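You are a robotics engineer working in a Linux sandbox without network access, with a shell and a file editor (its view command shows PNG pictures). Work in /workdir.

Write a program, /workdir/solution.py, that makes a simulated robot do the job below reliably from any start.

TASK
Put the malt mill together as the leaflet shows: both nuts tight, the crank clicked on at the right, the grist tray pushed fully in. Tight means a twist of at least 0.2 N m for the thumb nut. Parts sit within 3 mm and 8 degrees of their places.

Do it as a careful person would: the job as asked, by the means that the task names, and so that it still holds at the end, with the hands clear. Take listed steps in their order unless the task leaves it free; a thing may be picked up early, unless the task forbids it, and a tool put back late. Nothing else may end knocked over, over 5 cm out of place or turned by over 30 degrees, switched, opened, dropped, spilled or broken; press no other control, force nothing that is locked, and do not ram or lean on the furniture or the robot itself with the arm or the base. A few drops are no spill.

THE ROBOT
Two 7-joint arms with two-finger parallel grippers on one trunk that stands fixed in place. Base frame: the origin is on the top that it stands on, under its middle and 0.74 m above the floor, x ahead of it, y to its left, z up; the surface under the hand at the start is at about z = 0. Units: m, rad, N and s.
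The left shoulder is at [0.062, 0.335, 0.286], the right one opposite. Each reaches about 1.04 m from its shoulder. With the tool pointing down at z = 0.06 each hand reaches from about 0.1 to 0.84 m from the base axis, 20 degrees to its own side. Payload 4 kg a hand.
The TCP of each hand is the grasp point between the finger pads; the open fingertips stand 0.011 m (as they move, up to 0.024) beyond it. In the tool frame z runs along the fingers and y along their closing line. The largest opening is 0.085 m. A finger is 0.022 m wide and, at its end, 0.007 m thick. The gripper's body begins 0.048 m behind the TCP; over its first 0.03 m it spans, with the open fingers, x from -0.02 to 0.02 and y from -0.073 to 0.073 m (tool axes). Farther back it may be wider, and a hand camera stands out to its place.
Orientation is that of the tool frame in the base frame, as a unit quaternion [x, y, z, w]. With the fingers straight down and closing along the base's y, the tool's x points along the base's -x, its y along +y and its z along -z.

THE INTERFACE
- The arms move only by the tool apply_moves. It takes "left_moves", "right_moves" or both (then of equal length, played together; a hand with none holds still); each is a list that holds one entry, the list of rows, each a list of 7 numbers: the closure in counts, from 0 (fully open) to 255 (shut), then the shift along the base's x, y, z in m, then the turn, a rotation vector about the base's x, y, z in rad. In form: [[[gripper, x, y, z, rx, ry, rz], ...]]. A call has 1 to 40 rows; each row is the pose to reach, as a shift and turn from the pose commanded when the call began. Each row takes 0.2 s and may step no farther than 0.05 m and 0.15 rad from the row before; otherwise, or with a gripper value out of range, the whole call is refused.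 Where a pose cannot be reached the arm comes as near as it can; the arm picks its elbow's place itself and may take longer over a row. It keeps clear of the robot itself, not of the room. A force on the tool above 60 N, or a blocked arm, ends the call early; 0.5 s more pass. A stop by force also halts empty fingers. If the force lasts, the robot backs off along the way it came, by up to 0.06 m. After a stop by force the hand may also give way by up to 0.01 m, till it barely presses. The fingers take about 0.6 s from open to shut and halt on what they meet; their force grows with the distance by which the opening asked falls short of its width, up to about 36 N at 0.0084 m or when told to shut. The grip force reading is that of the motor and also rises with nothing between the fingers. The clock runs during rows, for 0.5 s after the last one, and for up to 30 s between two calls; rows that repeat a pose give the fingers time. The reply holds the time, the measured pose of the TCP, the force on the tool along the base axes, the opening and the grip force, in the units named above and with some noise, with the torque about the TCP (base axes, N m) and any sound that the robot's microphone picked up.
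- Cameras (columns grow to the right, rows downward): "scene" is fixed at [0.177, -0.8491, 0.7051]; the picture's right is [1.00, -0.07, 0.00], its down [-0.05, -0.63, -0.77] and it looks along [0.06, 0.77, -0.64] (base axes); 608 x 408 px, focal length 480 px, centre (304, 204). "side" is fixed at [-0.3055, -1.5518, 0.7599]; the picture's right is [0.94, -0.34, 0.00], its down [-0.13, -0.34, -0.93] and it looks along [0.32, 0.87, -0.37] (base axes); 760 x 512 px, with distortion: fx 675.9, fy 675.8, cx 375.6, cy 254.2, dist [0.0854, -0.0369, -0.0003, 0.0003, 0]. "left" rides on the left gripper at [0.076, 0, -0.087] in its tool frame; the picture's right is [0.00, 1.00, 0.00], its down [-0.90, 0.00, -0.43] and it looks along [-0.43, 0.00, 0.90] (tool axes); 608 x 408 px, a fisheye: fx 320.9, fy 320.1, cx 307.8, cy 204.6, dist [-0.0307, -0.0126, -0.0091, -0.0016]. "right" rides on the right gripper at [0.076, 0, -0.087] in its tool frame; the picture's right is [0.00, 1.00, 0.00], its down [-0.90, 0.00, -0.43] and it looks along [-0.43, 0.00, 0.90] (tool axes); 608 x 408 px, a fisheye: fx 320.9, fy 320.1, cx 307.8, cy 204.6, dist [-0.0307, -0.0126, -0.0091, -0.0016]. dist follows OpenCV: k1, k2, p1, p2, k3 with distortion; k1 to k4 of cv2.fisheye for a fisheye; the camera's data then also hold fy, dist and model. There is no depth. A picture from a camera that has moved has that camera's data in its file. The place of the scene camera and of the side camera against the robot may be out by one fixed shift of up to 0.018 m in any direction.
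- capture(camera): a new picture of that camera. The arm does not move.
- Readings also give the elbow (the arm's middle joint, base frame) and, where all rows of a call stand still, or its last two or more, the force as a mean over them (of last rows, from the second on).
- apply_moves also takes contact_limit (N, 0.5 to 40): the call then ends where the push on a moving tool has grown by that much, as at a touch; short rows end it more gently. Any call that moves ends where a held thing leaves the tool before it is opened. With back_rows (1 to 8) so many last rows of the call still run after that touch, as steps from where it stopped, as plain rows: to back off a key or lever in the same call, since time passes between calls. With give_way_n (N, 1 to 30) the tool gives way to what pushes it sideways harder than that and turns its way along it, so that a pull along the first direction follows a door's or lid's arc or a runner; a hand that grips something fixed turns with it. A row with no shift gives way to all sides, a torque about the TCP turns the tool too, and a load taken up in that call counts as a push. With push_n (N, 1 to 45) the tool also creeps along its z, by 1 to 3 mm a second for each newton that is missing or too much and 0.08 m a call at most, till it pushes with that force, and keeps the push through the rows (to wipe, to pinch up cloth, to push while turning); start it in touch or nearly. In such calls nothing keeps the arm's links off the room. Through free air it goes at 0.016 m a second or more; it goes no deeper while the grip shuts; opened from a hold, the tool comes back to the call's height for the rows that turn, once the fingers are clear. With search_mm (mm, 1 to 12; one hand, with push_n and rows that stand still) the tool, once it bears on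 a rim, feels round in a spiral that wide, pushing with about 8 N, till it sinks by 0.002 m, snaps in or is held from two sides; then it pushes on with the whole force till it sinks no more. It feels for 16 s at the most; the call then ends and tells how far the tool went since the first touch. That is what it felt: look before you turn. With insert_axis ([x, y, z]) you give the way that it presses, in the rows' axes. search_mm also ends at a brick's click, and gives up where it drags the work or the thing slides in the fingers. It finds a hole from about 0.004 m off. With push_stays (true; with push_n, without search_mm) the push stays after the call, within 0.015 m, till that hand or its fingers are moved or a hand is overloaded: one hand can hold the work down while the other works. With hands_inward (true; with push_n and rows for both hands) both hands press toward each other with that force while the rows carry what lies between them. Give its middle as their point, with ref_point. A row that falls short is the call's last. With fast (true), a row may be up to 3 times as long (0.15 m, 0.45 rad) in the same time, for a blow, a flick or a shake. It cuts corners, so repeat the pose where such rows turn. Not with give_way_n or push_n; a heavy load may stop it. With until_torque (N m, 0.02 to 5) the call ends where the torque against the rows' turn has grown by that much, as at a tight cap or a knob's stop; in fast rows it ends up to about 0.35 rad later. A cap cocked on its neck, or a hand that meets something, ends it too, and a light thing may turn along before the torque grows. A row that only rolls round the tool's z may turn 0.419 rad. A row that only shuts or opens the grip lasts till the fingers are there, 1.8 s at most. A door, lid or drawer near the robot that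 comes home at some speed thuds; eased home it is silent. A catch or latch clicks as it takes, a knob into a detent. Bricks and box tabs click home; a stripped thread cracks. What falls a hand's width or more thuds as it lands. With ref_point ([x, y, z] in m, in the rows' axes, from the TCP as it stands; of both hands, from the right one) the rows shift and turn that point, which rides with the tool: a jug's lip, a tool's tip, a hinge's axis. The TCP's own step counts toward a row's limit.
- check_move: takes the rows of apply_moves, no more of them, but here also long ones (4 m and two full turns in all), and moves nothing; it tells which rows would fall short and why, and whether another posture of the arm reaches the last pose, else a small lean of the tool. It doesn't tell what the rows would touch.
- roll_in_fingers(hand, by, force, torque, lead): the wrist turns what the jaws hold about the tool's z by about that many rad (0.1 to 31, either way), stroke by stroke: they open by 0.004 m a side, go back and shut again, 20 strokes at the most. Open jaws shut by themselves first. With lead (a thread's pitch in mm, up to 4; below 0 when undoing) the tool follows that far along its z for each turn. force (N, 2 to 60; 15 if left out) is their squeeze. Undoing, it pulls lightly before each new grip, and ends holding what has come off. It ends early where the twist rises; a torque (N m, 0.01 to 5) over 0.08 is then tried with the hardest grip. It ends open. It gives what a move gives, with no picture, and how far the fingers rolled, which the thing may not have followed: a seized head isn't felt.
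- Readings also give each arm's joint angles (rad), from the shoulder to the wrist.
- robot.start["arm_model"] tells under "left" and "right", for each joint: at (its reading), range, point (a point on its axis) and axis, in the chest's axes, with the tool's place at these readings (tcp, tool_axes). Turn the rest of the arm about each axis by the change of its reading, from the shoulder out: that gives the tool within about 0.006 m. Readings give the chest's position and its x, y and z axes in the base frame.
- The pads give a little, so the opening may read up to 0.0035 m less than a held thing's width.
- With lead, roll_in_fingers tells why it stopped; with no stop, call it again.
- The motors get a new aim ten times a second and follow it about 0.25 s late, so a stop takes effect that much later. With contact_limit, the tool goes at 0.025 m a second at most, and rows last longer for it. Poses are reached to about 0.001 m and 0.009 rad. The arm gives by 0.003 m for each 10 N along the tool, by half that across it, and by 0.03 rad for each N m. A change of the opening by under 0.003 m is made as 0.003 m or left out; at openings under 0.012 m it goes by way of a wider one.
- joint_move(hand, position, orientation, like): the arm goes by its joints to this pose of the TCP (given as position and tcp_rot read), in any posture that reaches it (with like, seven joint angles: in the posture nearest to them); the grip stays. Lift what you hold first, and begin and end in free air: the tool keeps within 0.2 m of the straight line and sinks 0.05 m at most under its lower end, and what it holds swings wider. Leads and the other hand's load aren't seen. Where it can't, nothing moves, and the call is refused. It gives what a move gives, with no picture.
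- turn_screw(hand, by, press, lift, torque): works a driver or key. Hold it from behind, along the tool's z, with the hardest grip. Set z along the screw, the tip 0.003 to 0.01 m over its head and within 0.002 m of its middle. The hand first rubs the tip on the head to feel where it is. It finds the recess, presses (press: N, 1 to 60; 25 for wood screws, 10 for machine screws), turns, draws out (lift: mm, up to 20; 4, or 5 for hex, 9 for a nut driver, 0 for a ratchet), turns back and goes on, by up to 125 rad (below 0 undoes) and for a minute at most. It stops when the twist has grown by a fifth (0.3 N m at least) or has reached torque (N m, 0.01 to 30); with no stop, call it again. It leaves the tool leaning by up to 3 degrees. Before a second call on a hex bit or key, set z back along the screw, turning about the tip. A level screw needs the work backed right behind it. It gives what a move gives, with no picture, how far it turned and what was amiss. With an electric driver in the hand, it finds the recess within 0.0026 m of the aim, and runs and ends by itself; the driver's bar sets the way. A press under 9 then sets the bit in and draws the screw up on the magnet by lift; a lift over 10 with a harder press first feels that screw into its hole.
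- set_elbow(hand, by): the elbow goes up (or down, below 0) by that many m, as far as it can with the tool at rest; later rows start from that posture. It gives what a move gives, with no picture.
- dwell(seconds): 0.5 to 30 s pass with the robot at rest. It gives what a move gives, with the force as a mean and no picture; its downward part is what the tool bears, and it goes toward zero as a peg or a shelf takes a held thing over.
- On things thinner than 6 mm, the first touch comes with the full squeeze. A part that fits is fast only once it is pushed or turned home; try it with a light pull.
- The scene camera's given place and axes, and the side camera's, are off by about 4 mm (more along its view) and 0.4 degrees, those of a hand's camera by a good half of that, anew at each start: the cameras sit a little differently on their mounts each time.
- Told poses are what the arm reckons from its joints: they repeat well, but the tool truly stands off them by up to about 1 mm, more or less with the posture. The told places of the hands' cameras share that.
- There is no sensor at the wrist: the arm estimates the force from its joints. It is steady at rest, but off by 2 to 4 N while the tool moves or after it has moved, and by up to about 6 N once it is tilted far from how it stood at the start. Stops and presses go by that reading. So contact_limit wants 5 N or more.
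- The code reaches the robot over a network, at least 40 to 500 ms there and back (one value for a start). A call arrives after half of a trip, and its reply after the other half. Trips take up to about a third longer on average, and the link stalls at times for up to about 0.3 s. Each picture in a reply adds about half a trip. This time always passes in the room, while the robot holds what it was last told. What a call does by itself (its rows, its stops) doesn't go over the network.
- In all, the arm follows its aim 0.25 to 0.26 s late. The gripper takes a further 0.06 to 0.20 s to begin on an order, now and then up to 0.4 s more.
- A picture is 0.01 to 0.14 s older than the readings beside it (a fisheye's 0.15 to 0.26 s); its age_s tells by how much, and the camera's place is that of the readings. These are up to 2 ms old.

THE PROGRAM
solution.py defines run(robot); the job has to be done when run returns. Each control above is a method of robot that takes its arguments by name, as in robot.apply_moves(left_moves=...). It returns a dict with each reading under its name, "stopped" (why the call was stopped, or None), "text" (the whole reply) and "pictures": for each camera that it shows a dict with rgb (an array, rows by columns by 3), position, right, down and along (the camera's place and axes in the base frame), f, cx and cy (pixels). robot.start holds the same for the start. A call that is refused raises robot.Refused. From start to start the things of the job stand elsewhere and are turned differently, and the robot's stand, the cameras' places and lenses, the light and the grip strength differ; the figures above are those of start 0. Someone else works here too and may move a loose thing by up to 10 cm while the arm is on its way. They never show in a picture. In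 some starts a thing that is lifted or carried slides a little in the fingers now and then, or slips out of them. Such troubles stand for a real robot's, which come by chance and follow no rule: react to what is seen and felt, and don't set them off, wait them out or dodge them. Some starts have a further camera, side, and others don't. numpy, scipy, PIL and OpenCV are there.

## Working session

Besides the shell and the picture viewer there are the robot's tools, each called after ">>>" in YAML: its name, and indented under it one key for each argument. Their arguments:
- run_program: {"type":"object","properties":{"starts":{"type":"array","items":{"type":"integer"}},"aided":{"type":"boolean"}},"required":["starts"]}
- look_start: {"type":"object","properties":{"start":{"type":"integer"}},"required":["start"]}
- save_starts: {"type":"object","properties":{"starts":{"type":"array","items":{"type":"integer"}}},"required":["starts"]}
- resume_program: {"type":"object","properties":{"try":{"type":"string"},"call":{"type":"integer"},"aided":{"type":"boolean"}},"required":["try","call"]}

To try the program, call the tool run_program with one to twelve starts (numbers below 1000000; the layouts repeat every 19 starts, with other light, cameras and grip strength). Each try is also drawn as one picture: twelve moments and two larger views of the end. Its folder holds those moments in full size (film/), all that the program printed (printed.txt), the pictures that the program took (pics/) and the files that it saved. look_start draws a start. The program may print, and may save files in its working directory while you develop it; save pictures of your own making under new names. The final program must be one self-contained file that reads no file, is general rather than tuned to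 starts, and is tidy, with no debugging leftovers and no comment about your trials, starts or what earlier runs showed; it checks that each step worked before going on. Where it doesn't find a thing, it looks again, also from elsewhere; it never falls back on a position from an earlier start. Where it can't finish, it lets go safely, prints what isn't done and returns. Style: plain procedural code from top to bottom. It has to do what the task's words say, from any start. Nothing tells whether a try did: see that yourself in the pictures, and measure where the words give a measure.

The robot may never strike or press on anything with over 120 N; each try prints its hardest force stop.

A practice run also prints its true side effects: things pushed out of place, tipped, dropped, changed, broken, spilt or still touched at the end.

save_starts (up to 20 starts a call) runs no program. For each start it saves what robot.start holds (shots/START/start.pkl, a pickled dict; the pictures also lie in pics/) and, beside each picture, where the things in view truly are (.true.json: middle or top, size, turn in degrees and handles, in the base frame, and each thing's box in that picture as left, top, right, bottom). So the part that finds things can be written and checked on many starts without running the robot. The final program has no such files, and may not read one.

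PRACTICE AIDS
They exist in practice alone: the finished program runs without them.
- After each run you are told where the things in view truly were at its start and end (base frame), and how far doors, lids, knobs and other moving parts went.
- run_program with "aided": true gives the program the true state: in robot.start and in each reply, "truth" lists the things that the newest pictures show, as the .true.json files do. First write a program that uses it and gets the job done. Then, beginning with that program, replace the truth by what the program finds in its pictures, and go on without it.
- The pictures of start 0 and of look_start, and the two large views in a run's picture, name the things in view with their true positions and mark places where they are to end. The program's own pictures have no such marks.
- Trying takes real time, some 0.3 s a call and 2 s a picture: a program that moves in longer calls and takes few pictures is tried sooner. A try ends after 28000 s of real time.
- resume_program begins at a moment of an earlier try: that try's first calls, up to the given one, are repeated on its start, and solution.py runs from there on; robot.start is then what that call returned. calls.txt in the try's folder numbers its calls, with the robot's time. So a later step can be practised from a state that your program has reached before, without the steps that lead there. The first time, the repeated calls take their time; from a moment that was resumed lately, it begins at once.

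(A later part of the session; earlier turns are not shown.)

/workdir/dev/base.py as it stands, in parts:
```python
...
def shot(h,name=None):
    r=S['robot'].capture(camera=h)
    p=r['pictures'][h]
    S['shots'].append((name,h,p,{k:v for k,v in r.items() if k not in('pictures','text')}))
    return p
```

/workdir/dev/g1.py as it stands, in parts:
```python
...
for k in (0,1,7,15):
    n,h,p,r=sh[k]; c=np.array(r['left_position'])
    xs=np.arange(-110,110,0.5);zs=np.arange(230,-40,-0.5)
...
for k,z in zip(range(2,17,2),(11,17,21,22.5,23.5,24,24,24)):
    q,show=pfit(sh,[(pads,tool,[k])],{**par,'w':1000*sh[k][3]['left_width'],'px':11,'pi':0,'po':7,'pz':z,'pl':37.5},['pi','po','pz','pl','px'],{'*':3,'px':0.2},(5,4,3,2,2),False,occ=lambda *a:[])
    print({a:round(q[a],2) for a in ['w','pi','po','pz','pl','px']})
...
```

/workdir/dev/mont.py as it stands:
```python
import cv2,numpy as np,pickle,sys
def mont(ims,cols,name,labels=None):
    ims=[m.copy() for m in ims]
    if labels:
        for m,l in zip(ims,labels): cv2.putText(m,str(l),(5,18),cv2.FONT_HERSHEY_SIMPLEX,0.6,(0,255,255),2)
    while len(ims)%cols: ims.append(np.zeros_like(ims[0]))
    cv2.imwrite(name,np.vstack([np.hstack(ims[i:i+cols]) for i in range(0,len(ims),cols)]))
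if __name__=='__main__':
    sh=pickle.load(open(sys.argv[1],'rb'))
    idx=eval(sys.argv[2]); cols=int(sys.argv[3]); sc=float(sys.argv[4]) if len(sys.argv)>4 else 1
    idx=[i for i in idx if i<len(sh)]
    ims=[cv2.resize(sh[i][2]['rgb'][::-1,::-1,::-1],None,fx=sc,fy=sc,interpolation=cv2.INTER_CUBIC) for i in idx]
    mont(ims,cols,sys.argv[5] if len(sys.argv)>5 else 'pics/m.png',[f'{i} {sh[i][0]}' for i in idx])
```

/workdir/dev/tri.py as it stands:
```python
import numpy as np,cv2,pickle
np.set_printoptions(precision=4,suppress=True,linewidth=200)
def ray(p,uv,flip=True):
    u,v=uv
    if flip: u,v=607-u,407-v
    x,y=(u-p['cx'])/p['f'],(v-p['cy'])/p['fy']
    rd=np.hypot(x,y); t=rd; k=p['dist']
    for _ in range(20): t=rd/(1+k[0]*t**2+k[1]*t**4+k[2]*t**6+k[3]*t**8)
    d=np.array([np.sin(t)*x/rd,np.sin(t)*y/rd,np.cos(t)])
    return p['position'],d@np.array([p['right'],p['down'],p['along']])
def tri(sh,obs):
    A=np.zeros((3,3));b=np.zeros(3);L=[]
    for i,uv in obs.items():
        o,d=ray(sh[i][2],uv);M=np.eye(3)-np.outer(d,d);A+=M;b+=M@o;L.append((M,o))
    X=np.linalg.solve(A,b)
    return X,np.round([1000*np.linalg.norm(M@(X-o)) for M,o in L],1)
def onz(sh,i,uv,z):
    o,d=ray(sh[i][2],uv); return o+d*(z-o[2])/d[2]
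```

View /workdir/pics/m.png

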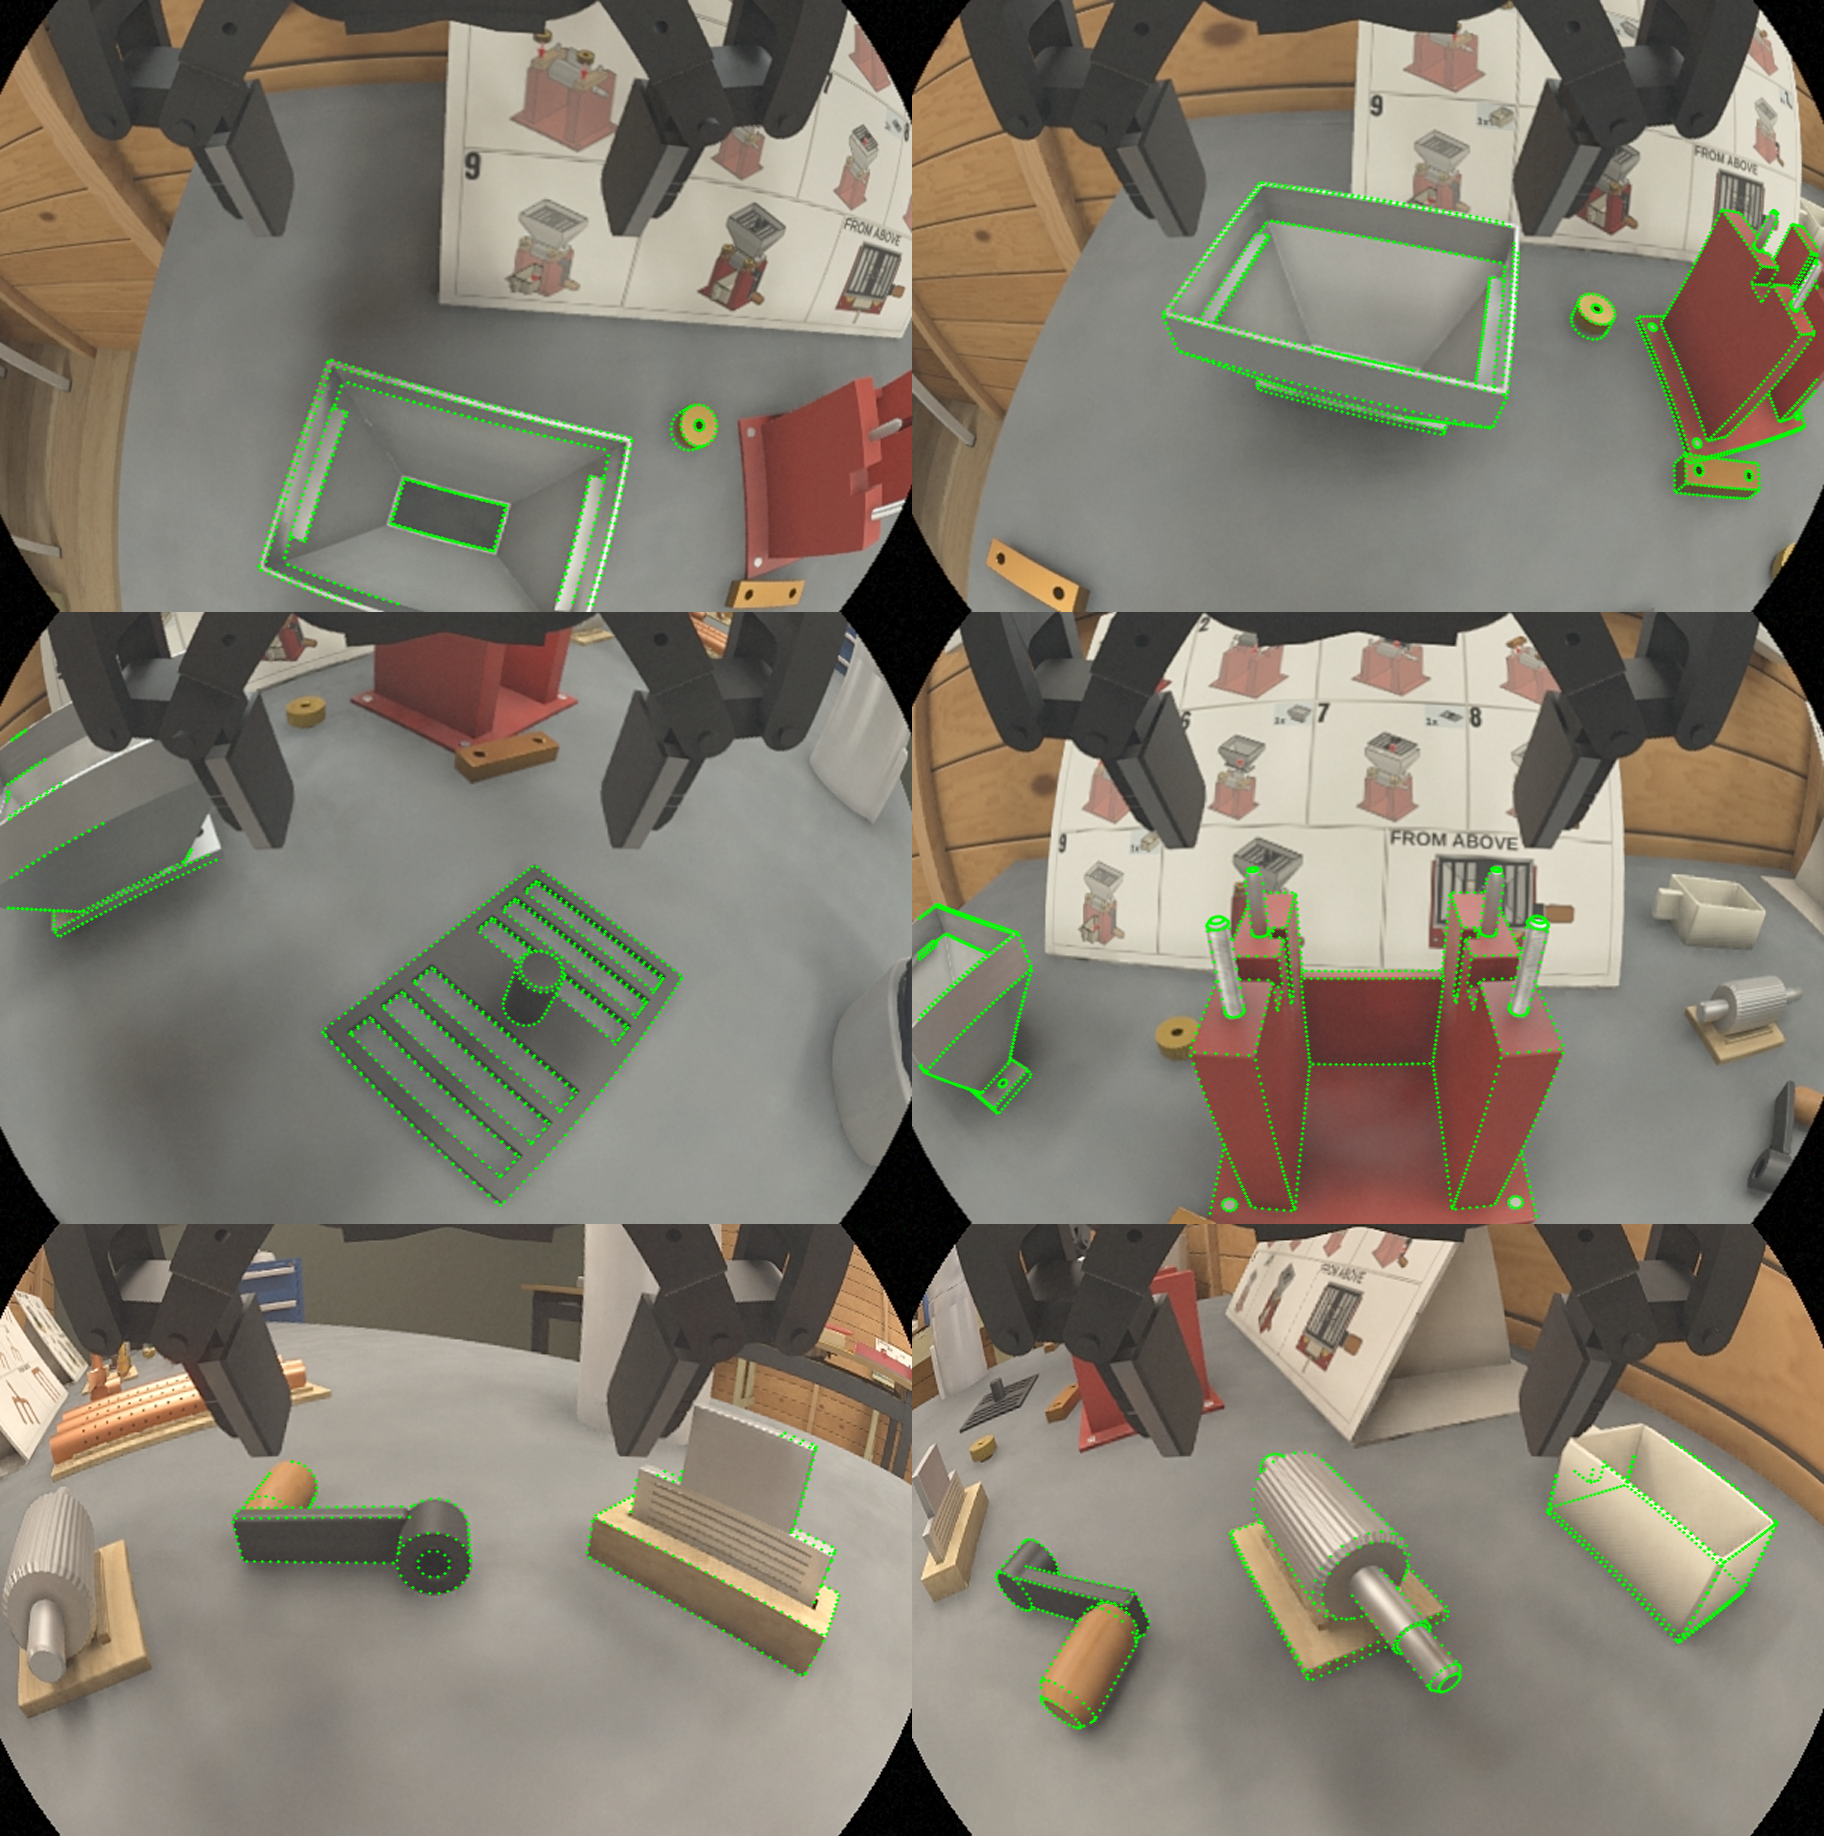

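View /workdir/pics/m2.png

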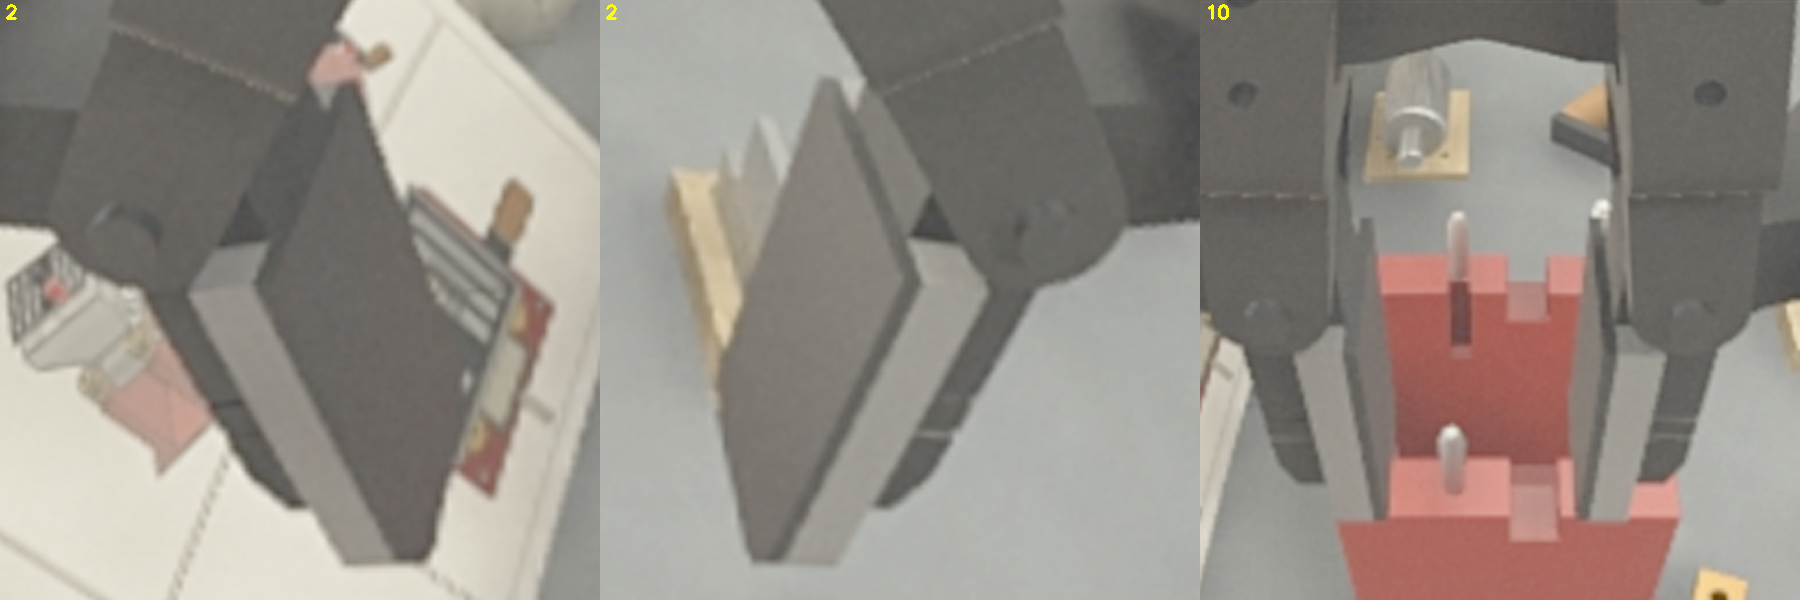

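```bash
cd /workdir; sed -i "s/{k:v for k,v in r.items() if k not in('pictures','text')}/{k:v for k,v in {**S['r'],**r}.items() if k not in('pictures','text')}/" dev/base.py
sed -i "s/c=np.array(r\['left_position'\])/c=np.array([0.36,0.0202,0.2204])/; s/1000\*sh\[k\]\[3\]\['left_width'\]/85.3*(1-int(sh[k][0][1:])\/255)/" dev/g1.py; rm pics/m.png pics/m2.png; python3 dev/g1.py; python3 -c "
import pickle
sh=pickle.load(open('runs/004_start10/shots.pkl','rb')); print(sh[0][3])"
```

```text
{'w': 85.3, 'pi': np.float64(0.33), 'po': np.float64(6.86), 'pz': np.float64(11.81), 'pl': np.float64(37.59), 'px': np.float64(11.04)}
{'w': 65.23, 'pi': np.float64(0.27), 'po': np.float64(6.88), 'pz': np.float64(18.29), 'pl': np.float64(37.4), 'px': np.float64(11.02)}
{'w': 45.16, 'pi': np.float64(0.25), 'po': np.float64(6.9), 'pz': np.float64(22.31), 'pl': np.float64(37.23), 'px': np.float64(11.0)}
{'w': 35.12, 'pi': np.float64(0.23), 'po': np.float64(6.88), 'pz': np.float64(23.59), 'pl': np.float64(37.46), 'px': np.float64(11.01)}
{'w': 25.09, 'pi': np.float64(0.22), 'po': np.float64(6.88), 'pz': np.float64(24.16), 'pl': np.float64(36.95), 'px': np.float64(10.99)}
{'w': 15.05, 'pi': np.float64(0.18), 'po': np.float64(6.94), 'pz': np.float64(22.69), 'pl': np.float64(34.88), 'px': np.float64(10.94)}
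{'w': 6.69, 'pi': np.float64(0.01), 'po': np.float64(6.7), 'pz': np.float64(24.5), 'pl': np.float64(37.32), 'px': np.float64(10.99)}
{'w': 0.0, 'pi': np.float64(0.0), 'po': np.float64(5.72), 'pz': np.float64(21.87), 'pl': np.float64(34.4), 'px': np.float64(10.98)}
{'stopped': None, 'taken': ''}
```

View /workdir/pics/m.png

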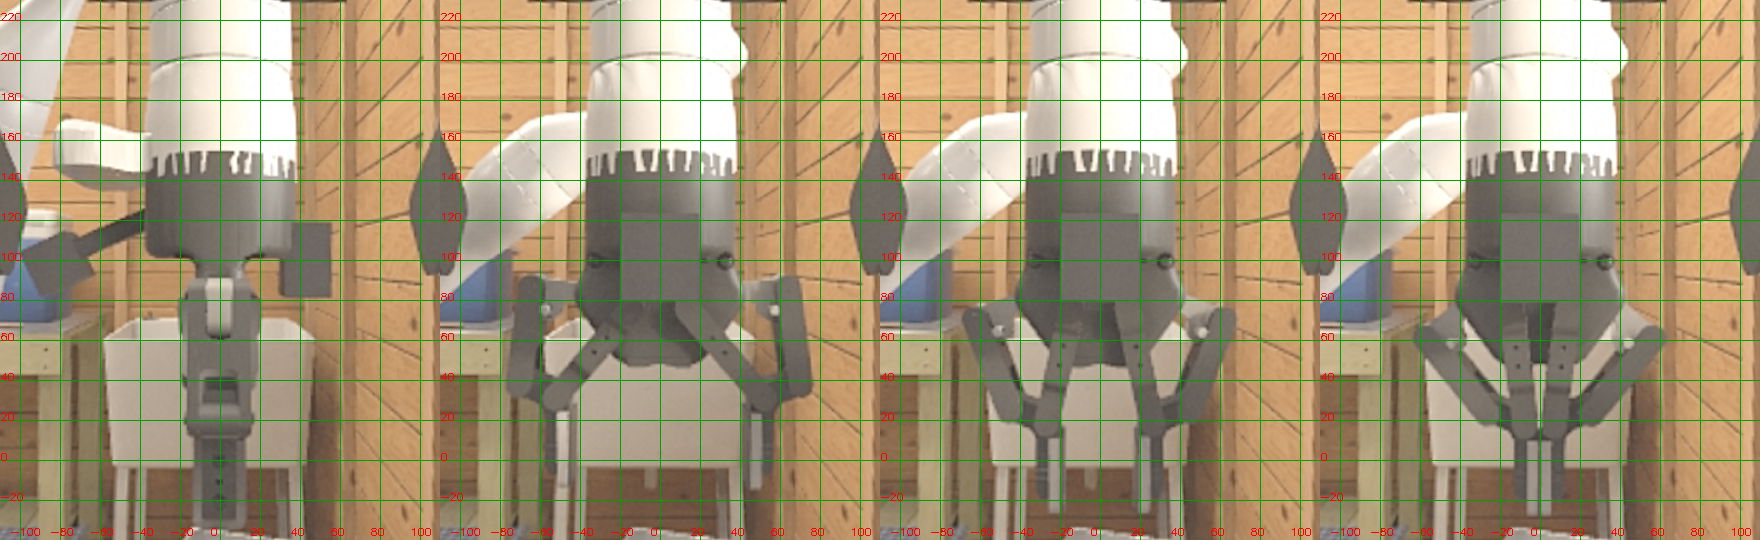

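View /workdir/pics/m2.png

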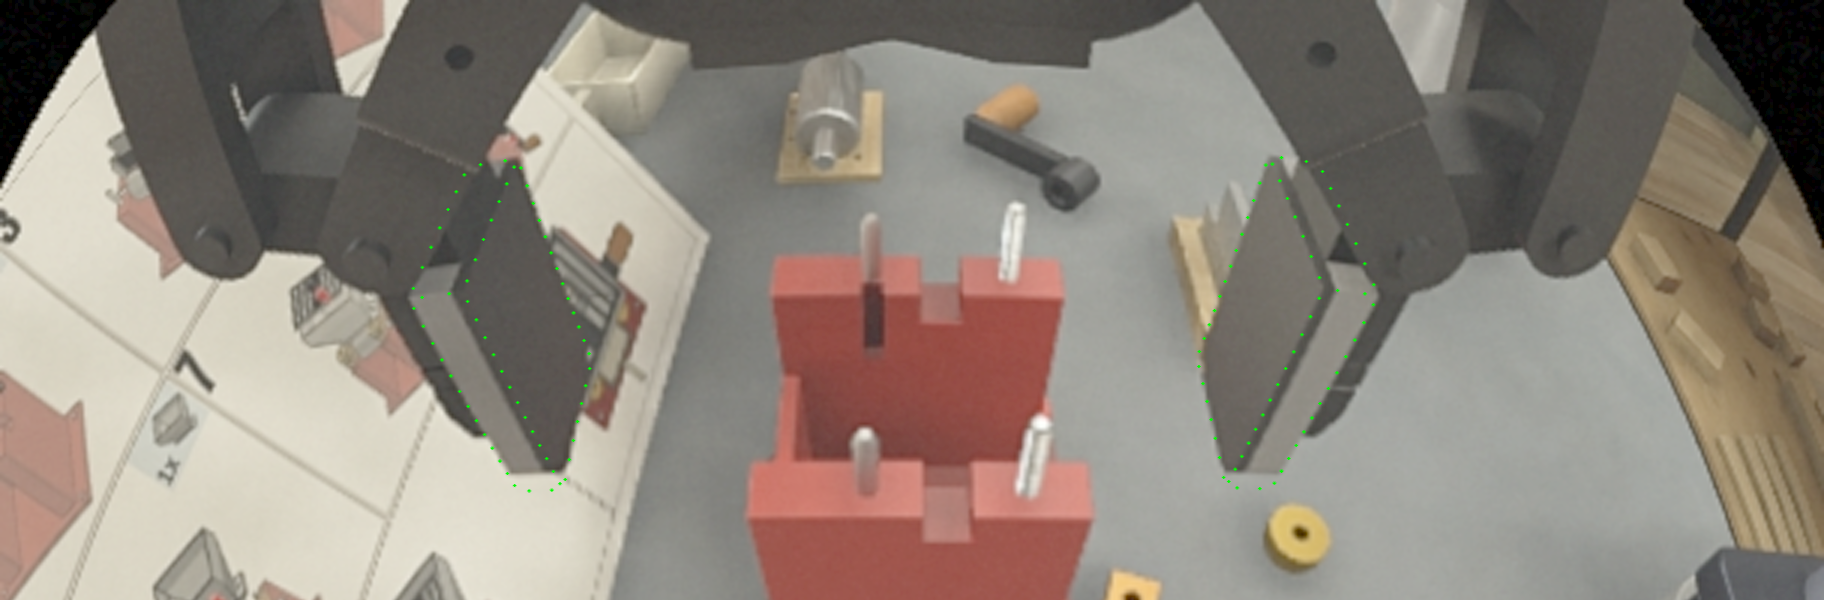

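```bash
cd /workdir; cat > dev/kin.py <<'EOF'
import numpy as np,pickle
from scipy.spatial.transform import Rotation as Rot
from scipy.optimize import least_squares
np.set_printoptions(precision=3,suppress=True,linewidth=200)
D=pickle.load(open('/workdir/shots/0/start.pkl','rb'))
def fk(h,q):
    m=D['arm_model'][h]; R=np.eye(3); t=np.array(D['chest position']); pts=[]
    for a,p,qi,q0 in zip(m['axis'],m['point'],q,m['at']):
        p=np.array(p); pts.append(R@p+t); Ri=Rot.from_rotvec(np.array(a)/np.linalg.norm(a)*(qi-q0)).as_matrix()
        t=t+R@(p-Ri@p); R=R@Ri
    return R@m['tcp']+t,R@np.array(m['tool_axes']).T,np.array(pts)
DOWN=np.diag([-1.,1,-1])
def ik(h,p,R,q0):
    def f(q):
        a,b,pts=fk(h,q); return np.r_[a-p,0.3*Rot.from_matrix(b@R.T).as_rotvec(),0.02*(0.8-pts[3][2])]
    return least_squares(f,q0).x
if __name__=='__main__':
    for h,s in(('left',1),('right',-1)):
        q=np.array(D[h+'_joint angles'])
        for p in ([0.4,0,0.15],[0.4,0.33,0.36],[0.3,0.6,0.38],[0.1,0.65,0.38],[0.2,-0.3,0.02],[0.1,0,0.02]):
            for yaw in (0,):
                x=ik(h,np.array(p)*[1,s,1],Rot.from_rotvec([0,0,yaw]).as_matrix()@DOWN,q); print(h,p,yaw,x,fk(h,x)[2][3])
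EOF
python3 dev/kin.py; python3 - <<'EOF'
import sys; sys.path.insert(0,'dev')
from tri import *
sh=pickle.load(open('runs/003_start10/shots.pkl','rb'))
print('wall foot',onz(sh,41,(305,110),0),onz(sh,42,(305,125),0))
def xz(a,b):
    (o1,d1),(o2,d2)=a,b
    t=np.linalg.solve(np.array([d1[[0,2]],-d2[[0,2]]]).T,(o2-o1)[[0,2]]); return o1+t[0]*d1
s2=pickle.load(open('runs/004_start10/shots.pkl','rb'))
print('sill front bottom',xz(ray(sh[1][2],(305,68)),ray(s2[0][2],(590,178))))
print('sill front top',xz(ray(sh[1][2],(305,45)),ray(s2[0][2],(590,148))))
print('leaflet top left',tri([sh[0],s2[0],sh[7]],{0:(190,142),1:(482,190),2:(208,35)}))
print('leaflet bottom left',tri([sh[8],s2[0],sh[18]],{0:(205,375),1:(375,343),2:(292,202)}))
print('leaflet bottom right',tri([sh[10],sh[11],sh[34]],{0:(418,368),1:(444,272),2:(143,243)}))
EOF
```

```text
left [0.4, 0, 0.15] 0 [ 0.795  0.549  0.041  1.652 -0.027  0.941  2.397] [0.218 0.177 0.645]
left [0.4, 0.33, 0.36] 0 [ 0.229  0.061  0.251  1.628 -0.015  1.455  3.165] [0.088 0.329 0.706]
left [0.3, 0.6, 0.38] 0 [-0.723  0.109  0.143  1.509 -0.016  1.524  4.008] [0.091 0.365 0.704]
left [0.1, 0.65, 0.38] 0 [-0.272 -0.016  1.183  1.632  0.014  1.515  4.596] [0.057 0.339 0.707]
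left [0.2, -0.3, 0.02] 0 [ 1.367  1.08   0.04   1.003 -0.041  1.058  1.814] [ 0.141 -0.032  0.484]
left [0.1, 0, 0.02] 0 [ 1.472  0.611  0.035  2.238 -0.07   0.294  1.765] [0.089 0.09  0.63 ]
right [0.4, 0, 0.15] 0 [ 3.829 -0.549  3.096  1.655  0.029  0.938  2.398] [ 0.218 -0.177  0.645]
right [0.4, 0.33, 0.36] 0 [ 2.528 -0.061  2.558  1.638  0.034  1.453  3.168] [ 0.088 -0.329  0.706]
right [0.3, 0.6, 0.38] 0 [-0.722  0.11   0.144  1.508 -0.016  1.525  4.008] [ 0.092 -0.365  0.704]
right [0.1, 0.65, 0.38] 0 [-0.235 -0.015  1.222  1.631  0.014  1.516  4.597] [ 0.057 -0.339  0.707]
right [0.2, -0.3, 0.02] 0 [ 1.367  1.079  0.04   1.006 -0.041  1.057  1.814] [0.141 0.033 0.484]
right [0.1, 0, 0.02] 0 [ 1.473  0.61   0.035  2.239 -0.07   0.293  1.765] [ 0.089 -0.09   0.631]
wall foot [ 0.6971 -0.3813  0.    ] [ 0.6953 -0.3861  0.    ]
sill front bottom [ 0.6423 -0.0052  0.3072]
sill front top [ 0.6972 -0.011   0.3401]
leaflet top left (array([0.6338, 0.1584, 0.2631]), array([2.1, 1.1, 2.6]))
leaflet bottom left (array([0.4854, 0.1736, 0.0001]), array([1.1, 0.3, 0.9]))
leaflet bottom right (array([ 0.4485, -0.2454,  0.0074]), array([0.5, 0.4, 0.5]))
```

```bash
cd /workdir; ls; ls dev; cat dev/base.py; cat dev/vis.py
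```

```text
dev
pics
runs
shots
solution.py
start0
base.py
crop.py
f1.py
f2.py
g1.py
kin.py
mont.py
par_all.pkl
par_frame.pkl
pfit.py
tri.py
vis.py
import numpy as np, cv2, pickle, os, time
from scipy.spatial.transform import Rotation as Rot
np.set_printoptions(precision=4, suppress=True, linewidth=200)
S = {}
DOWN = np.array([[-1.,0,0],[0,1,0],[0,0,-1]])
def Rz(a): return Rot.from_rotvec([0,0,a]).as_matrix()
def Ry(a): return Rot.from_rotvec([0,a,0]).as_matrix()
def Rx(a): return Rot.from_rotvec([a,0,0]).as_matrix()
def init(robot):
    S['robot']=robot; S['r']=robot.start
    S['grip']={h:0 for h in ('left','right')}
    S['shots']=[]
def pos(h): return np.array(S['r'][h+'_position'])
def rot(h): return Rot.from_quat(S['r'][h+'_tcp_rot']).as_matrix()
def note(r):
    S['r']=r
    return r
def show(h,tag=''):
    r=S['r']
    print(tag,h,'t',r['t'],'p',r[h+'_position'],'rv',np.round(Rot.from_matrix(rot(h)@DOWN.T).as_rotvec(),3),'F',r[h+'_force'],'T',r[h+'_ft_torque'],'w',r[h+'_width'],'g',r[h+'_grip_force'],'stop',r['stopped'])
def move(h,p=None,R=None,g=None,step=0.04,astep=0.14,hold=0,**kw):
    if g is not None: S['grip'][h]=g
    d=np.zeros(3) if p is None else np.array(p)-pos(h)
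    rv=np.zeros(3) if R is None else Rot.from_matrix(R@rot(h).T).as_rotvec()
    n=max(1,int(np.ceil(max(np.linalg.norm(d)/step,np.linalg.norm(rv)/astep))))
    rows=[[S['grip'][h],*(d*i/n),*(rv*i/n)] for i in range(1,n+1)]
    rows+= [rows[-1]]*hold
    rows=[[float(v) for v in r] for r in rows]
    return note(S['robot'].apply_moves(**{h+'_moves':[rows]},**kw))
def shot(h,name=None):
    r=S['robot'].capture(camera=h)
    p=r['pictures'][h]
    S['shots'].append((name,h,p))
    return p
def dump(name):
    pickle.dump(S['shots'],open(name,'wb'))
CAM=np.array([0.076,0,-0.087])
def view(h,target,dist,yaw=0.,pitch=0.,off=0.,name=None,roll=0.):
    """camera looks at target from dist; tool yawed, then pitched (pitch>0: looks further ahead); off: target that many rad up in the picture"""
    R=Rz(yaw)@Rx(roll)@Ry(-pitch)@DOWN
    a=0.4445-off
    ray=R@np.array([-np.sin(a),0,np.cos(a)])
    p=np.array(target)-ray*dist-R@CAM
    move(h,p,R); 
    if np.linalg.norm(pos(h)-p)>0.005 or S['r']['stopped']: show(h,'SHORT '+str(name)+str(p))
    return shot(h,name)
def shot(h,name=None):
    r=S['robot'].capture(camera=h)
    p=r['pictures'][h]
    S['shots'].append((name,h,p,{k:v for k,v in {**S['r'],**r}.items() if k not in('pictures','text')}))
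    return p
import numpy as np, cv2, pickle
from scipy.spatial import ConvexHull
from scipy.spatial.transform import Rotation as Rot
np.set_printoptions(precision=4,suppress=True,linewidth=200)
MM=1e-3
def pose(p=(0,0,0),rv=(0,0,0)):
    T=np.eye(4); T[:3,:3]=Rot.from_rotvec(rv).as_matrix(); T[:3,3]=p; return T
def flat(x,y,yaw,z=0.): return pose((x,y,z),(0,0,yaw))
def inv(T):
    I=np.eye(4); I[:3,:3]=T[:3,:3].T; I[:3,3]=-T[:3,:3].T@T[:3,3]; return I
def app(T,P): return np.asarray(P)@T[:3,:3].T+T[:3,3]
def box(x0,x1,y0,y1,z0,z1): return np.array([(x,y,z) for x in (x0,x1) for y in (y0,y1) for z in (z0,z1)],float)*MM
def circle(axis,u,v,w,r,n=24):
    a=np.arange(n)*2*np.pi/n
    P=np.stack([u+r*np.cos(a),v+r*np.sin(a),np.full(n,float(w))],1)*MM
    return P if axis=='z' else P[:,[0,2,1]]
def rod(axis,u,v,*profile,n=24): return np.vstack([circle(axis,u,v,w,r,n) for w,r in profile])
def planes_of(V):
    return np.unique(np.round(ConvexHull(V).equations,7),axis=0)
def make(solids,rings=(),step=0.003):
    planes=[planes_of(V) for V in solids]
    E=[];base=0
    for V in solids:
        h=ConvexHull(V)
        for i,nb in enumerate(h.neighbors):
            for k,j in enumerate(nb):
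                n1,n2=h.equations[i,:3],h.equations[j,:3]
                if i<j and n1@n2<0.9999:
                    a,b=np.delete(h.simplices[i],k); E.append((base+a,base+b,n1,n2,n1@n2<0.9))
        base+=len(V)
    for V in rings:
        for a in range(len(V)): E.append((base+a,base+(a+1)%len(V),np.zeros(3),np.zeros(3),True))
        base+=len(V)
    V=np.vstack(list(solids)+list(rings))
    rows=[]
    for a,b,n1,n2,sharp in E:
        n=max(1,int(round(np.linalg.norm(V[a]-V[b])/step)))
        rows+=[(a,b,(i+.5)/n,n1,n2,sharp) for i in range(n)]
    a,b,f,N1,N2,sharp=[np.array(c) for c in zip(*rows)]
    P=V[a]*(1-f[:,None])+V[b]*f[:,None]; T=V[b]-V[a]; T/=np.linalg.norm(T,axis=1)[:,None]
    U=np.cross(T,[0.31,0.53,0.79]); U/=np.linalg.norm(U,axis=1)[:,None]; W=np.cross(T,U)
    ang=np.arange(24)*np.pi/12
    Q=P[:,None]+2e-4*(np.cos(ang)[:,None]*U[:,None]+np.sin(ang)[:,None]*W[:,None])
    ins=np.any([(Q@pl[:,:3].T+pl[:,3]<1e-6).all(2) for pl in planes],0).sum(1)
    keep=(ins<22)&((abs(ins-12)>1)|~sharp|~N1.any(1))
    m=dict(P=P,T=T,N1=N1,N2=N2,sharp=sharp,a=a,b=b,f=f)
    m={k:v[keep] for k,v in m.items()}; m['planes']=planes; m['V']=V; m['solids']=solids
    return m
def blocked(P,eye,planes):
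    out=np.zeros(len(P),bool); D=eye-P
    for pl in planes:
        s=P@pl[:,:3].T+pl[:,3]+1.5e-4; d=D@pl[:,:3].T
        t=-s/np.where(abs(d)<1e-12,1e-12,d)
        t0=np.where(d<0,t,0).max(1); t1=np.where(d>=0,t,1).min(1)
        out|=np.maximum(t0,0)<np.minimum(t1,1)
    return out
def campose(p):
    T=np.eye(4); R=np.stack([p['right'],p['down'],p['along']],1)
    T[:3,:3]=Rot.from_matrix(R).as_matrix(); T[:3,3]=p['position']; return T
def project(p,X):
    r=np.hypot(X[...,0],X[...,1])+1e-12; t=np.arctan2(r,X[...,2]); k=p['dist']; t=np.minimum(t,1.3);t2=t*t
    s=t*(1+t2*(k[0]+t2*(k[1]+t2*(k[2]+t2*k[3]))))/r
    return np.stack([p['cx']+p['f']*s*X[...,0],p['cy']+p['fy']*s*X[...,1]],-1)
def visible(p,m,C,occ=()):
    """C: camera from model; occ: (planes, their frame from camera)"""
    eye=inv(C)[:3,3]; D=eye-m['P']
    ok=m['sharp']|(((D*m['N1']).sum(1)>0)!=((D*m['N2']).sum(1)>0))
    X=app(C,m['P']); uv=project(p,X); h,w=p['rgb'].shape[:2]
    ok&=(uv>4).all(1)&(uv<[w-5,h-5]).all(1)&(np.hypot(uv[:,0]-p['cx'],uv[:,1]-p['cy'])<315)
    i=np.flatnonzero(ok)
    i=i[~blocked(m['P'][i],eye,m['planes'])]
    for planes,T in occ:
        i=i[~blocked(app(T,X[i]),T[:3,3],planes)]
    return i
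def image(p):
    if 'img' not in p: p['img']=cv2.GaussianBlur(p['rgb'].astype(np.float32),(0,0),0.6)
    return p['img']
def edges(p,m,C,i,reach):
    X=app(C,m['P'][i]); uv=project(p,X); t=project(p,X+1e-4*m['T'][i]@C[:3,:3].T)-uv
    t/=np.linalg.norm(t,axis=1)[:,None]+1e-12; n=t[:,::-1]*[1,-1]
    s=np.arange(-reach-1,reach+1.01,0.5)
    prof=0
    for o in (-1.5,0,1.5):
        q=(uv[:,None]+s[:,None]*n[:,None]+o*t[:,None]).astype(np.float32)
        prof=prof+cv2.remap(image(p),q[...,0],q[...,1],cv2.INTER_CUBIC,borderMode=cv2.BORDER_REPLICATE)/3
    g=np.linalg.norm(prof[:,2:]-prof[:,:-2],axis=2); s=s[1:-1]
    l,c,r=g[:,:-2],g[:,1:-1],g[:,2:]; s=s[1:-1]
    peak=(c>=l)&(c>r)&(c>2.5)
    score=peak*c/(c+10)*np.exp(-0.5*(s/(0.6*reach))**2)
    k=score.argmax(1); j=np.arange(len(k)); l,c,r=l[j,k],c[j,k],r[j,k]
    d=s[k]+0.25*(l-r)/np.minimum(l-2*c+r,-1e-6)
    w=peak[j,k]*c/(c+10)
    return uv+np.where(w>0,d,0)[:,None]*n,n,w
def draw(p,items,scale=2,gamma=1.0):
    im=cv2.resize(p['rgb'][:,:,::-1],None,fx=scale,fy=scale,interpolation=cv2.INTER_CUBIC)
    im=(255*(im/255.)**gamma).astype(np.uint8)
    for m,C,occ in items:
        i=visible(p,m,C,occ)
        for u,v in (project(p,app(C,m['P'][i]))+0.5)*scale-0.5:
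            cv2.circle(im,(int(u*16),int(v*16)),16,(0,255,0),-1,cv2.LINE_AA,4)
    return im[::-1,::-1].copy()
CAM=np.eye(4); _a=np.arctan2(0.4305,0.9026)
CAM[:3,:3]=np.array([[0,1,0],[-np.cos(_a),0,-np.sin(_a)],[-np.sin(_a),0,np.cos(_a)]]).T; CAM[:3,3]=[0.076,0,-0.087]
OPEN=[planes_of(np.vstack([box(-13,13,s*41,s*53,-30,13),box(-22,22,s*25,s*78,-62,-24)])) for s in (1,-1)]+[planes_of(box(-40,40,-45,45,-140,-50))]
```

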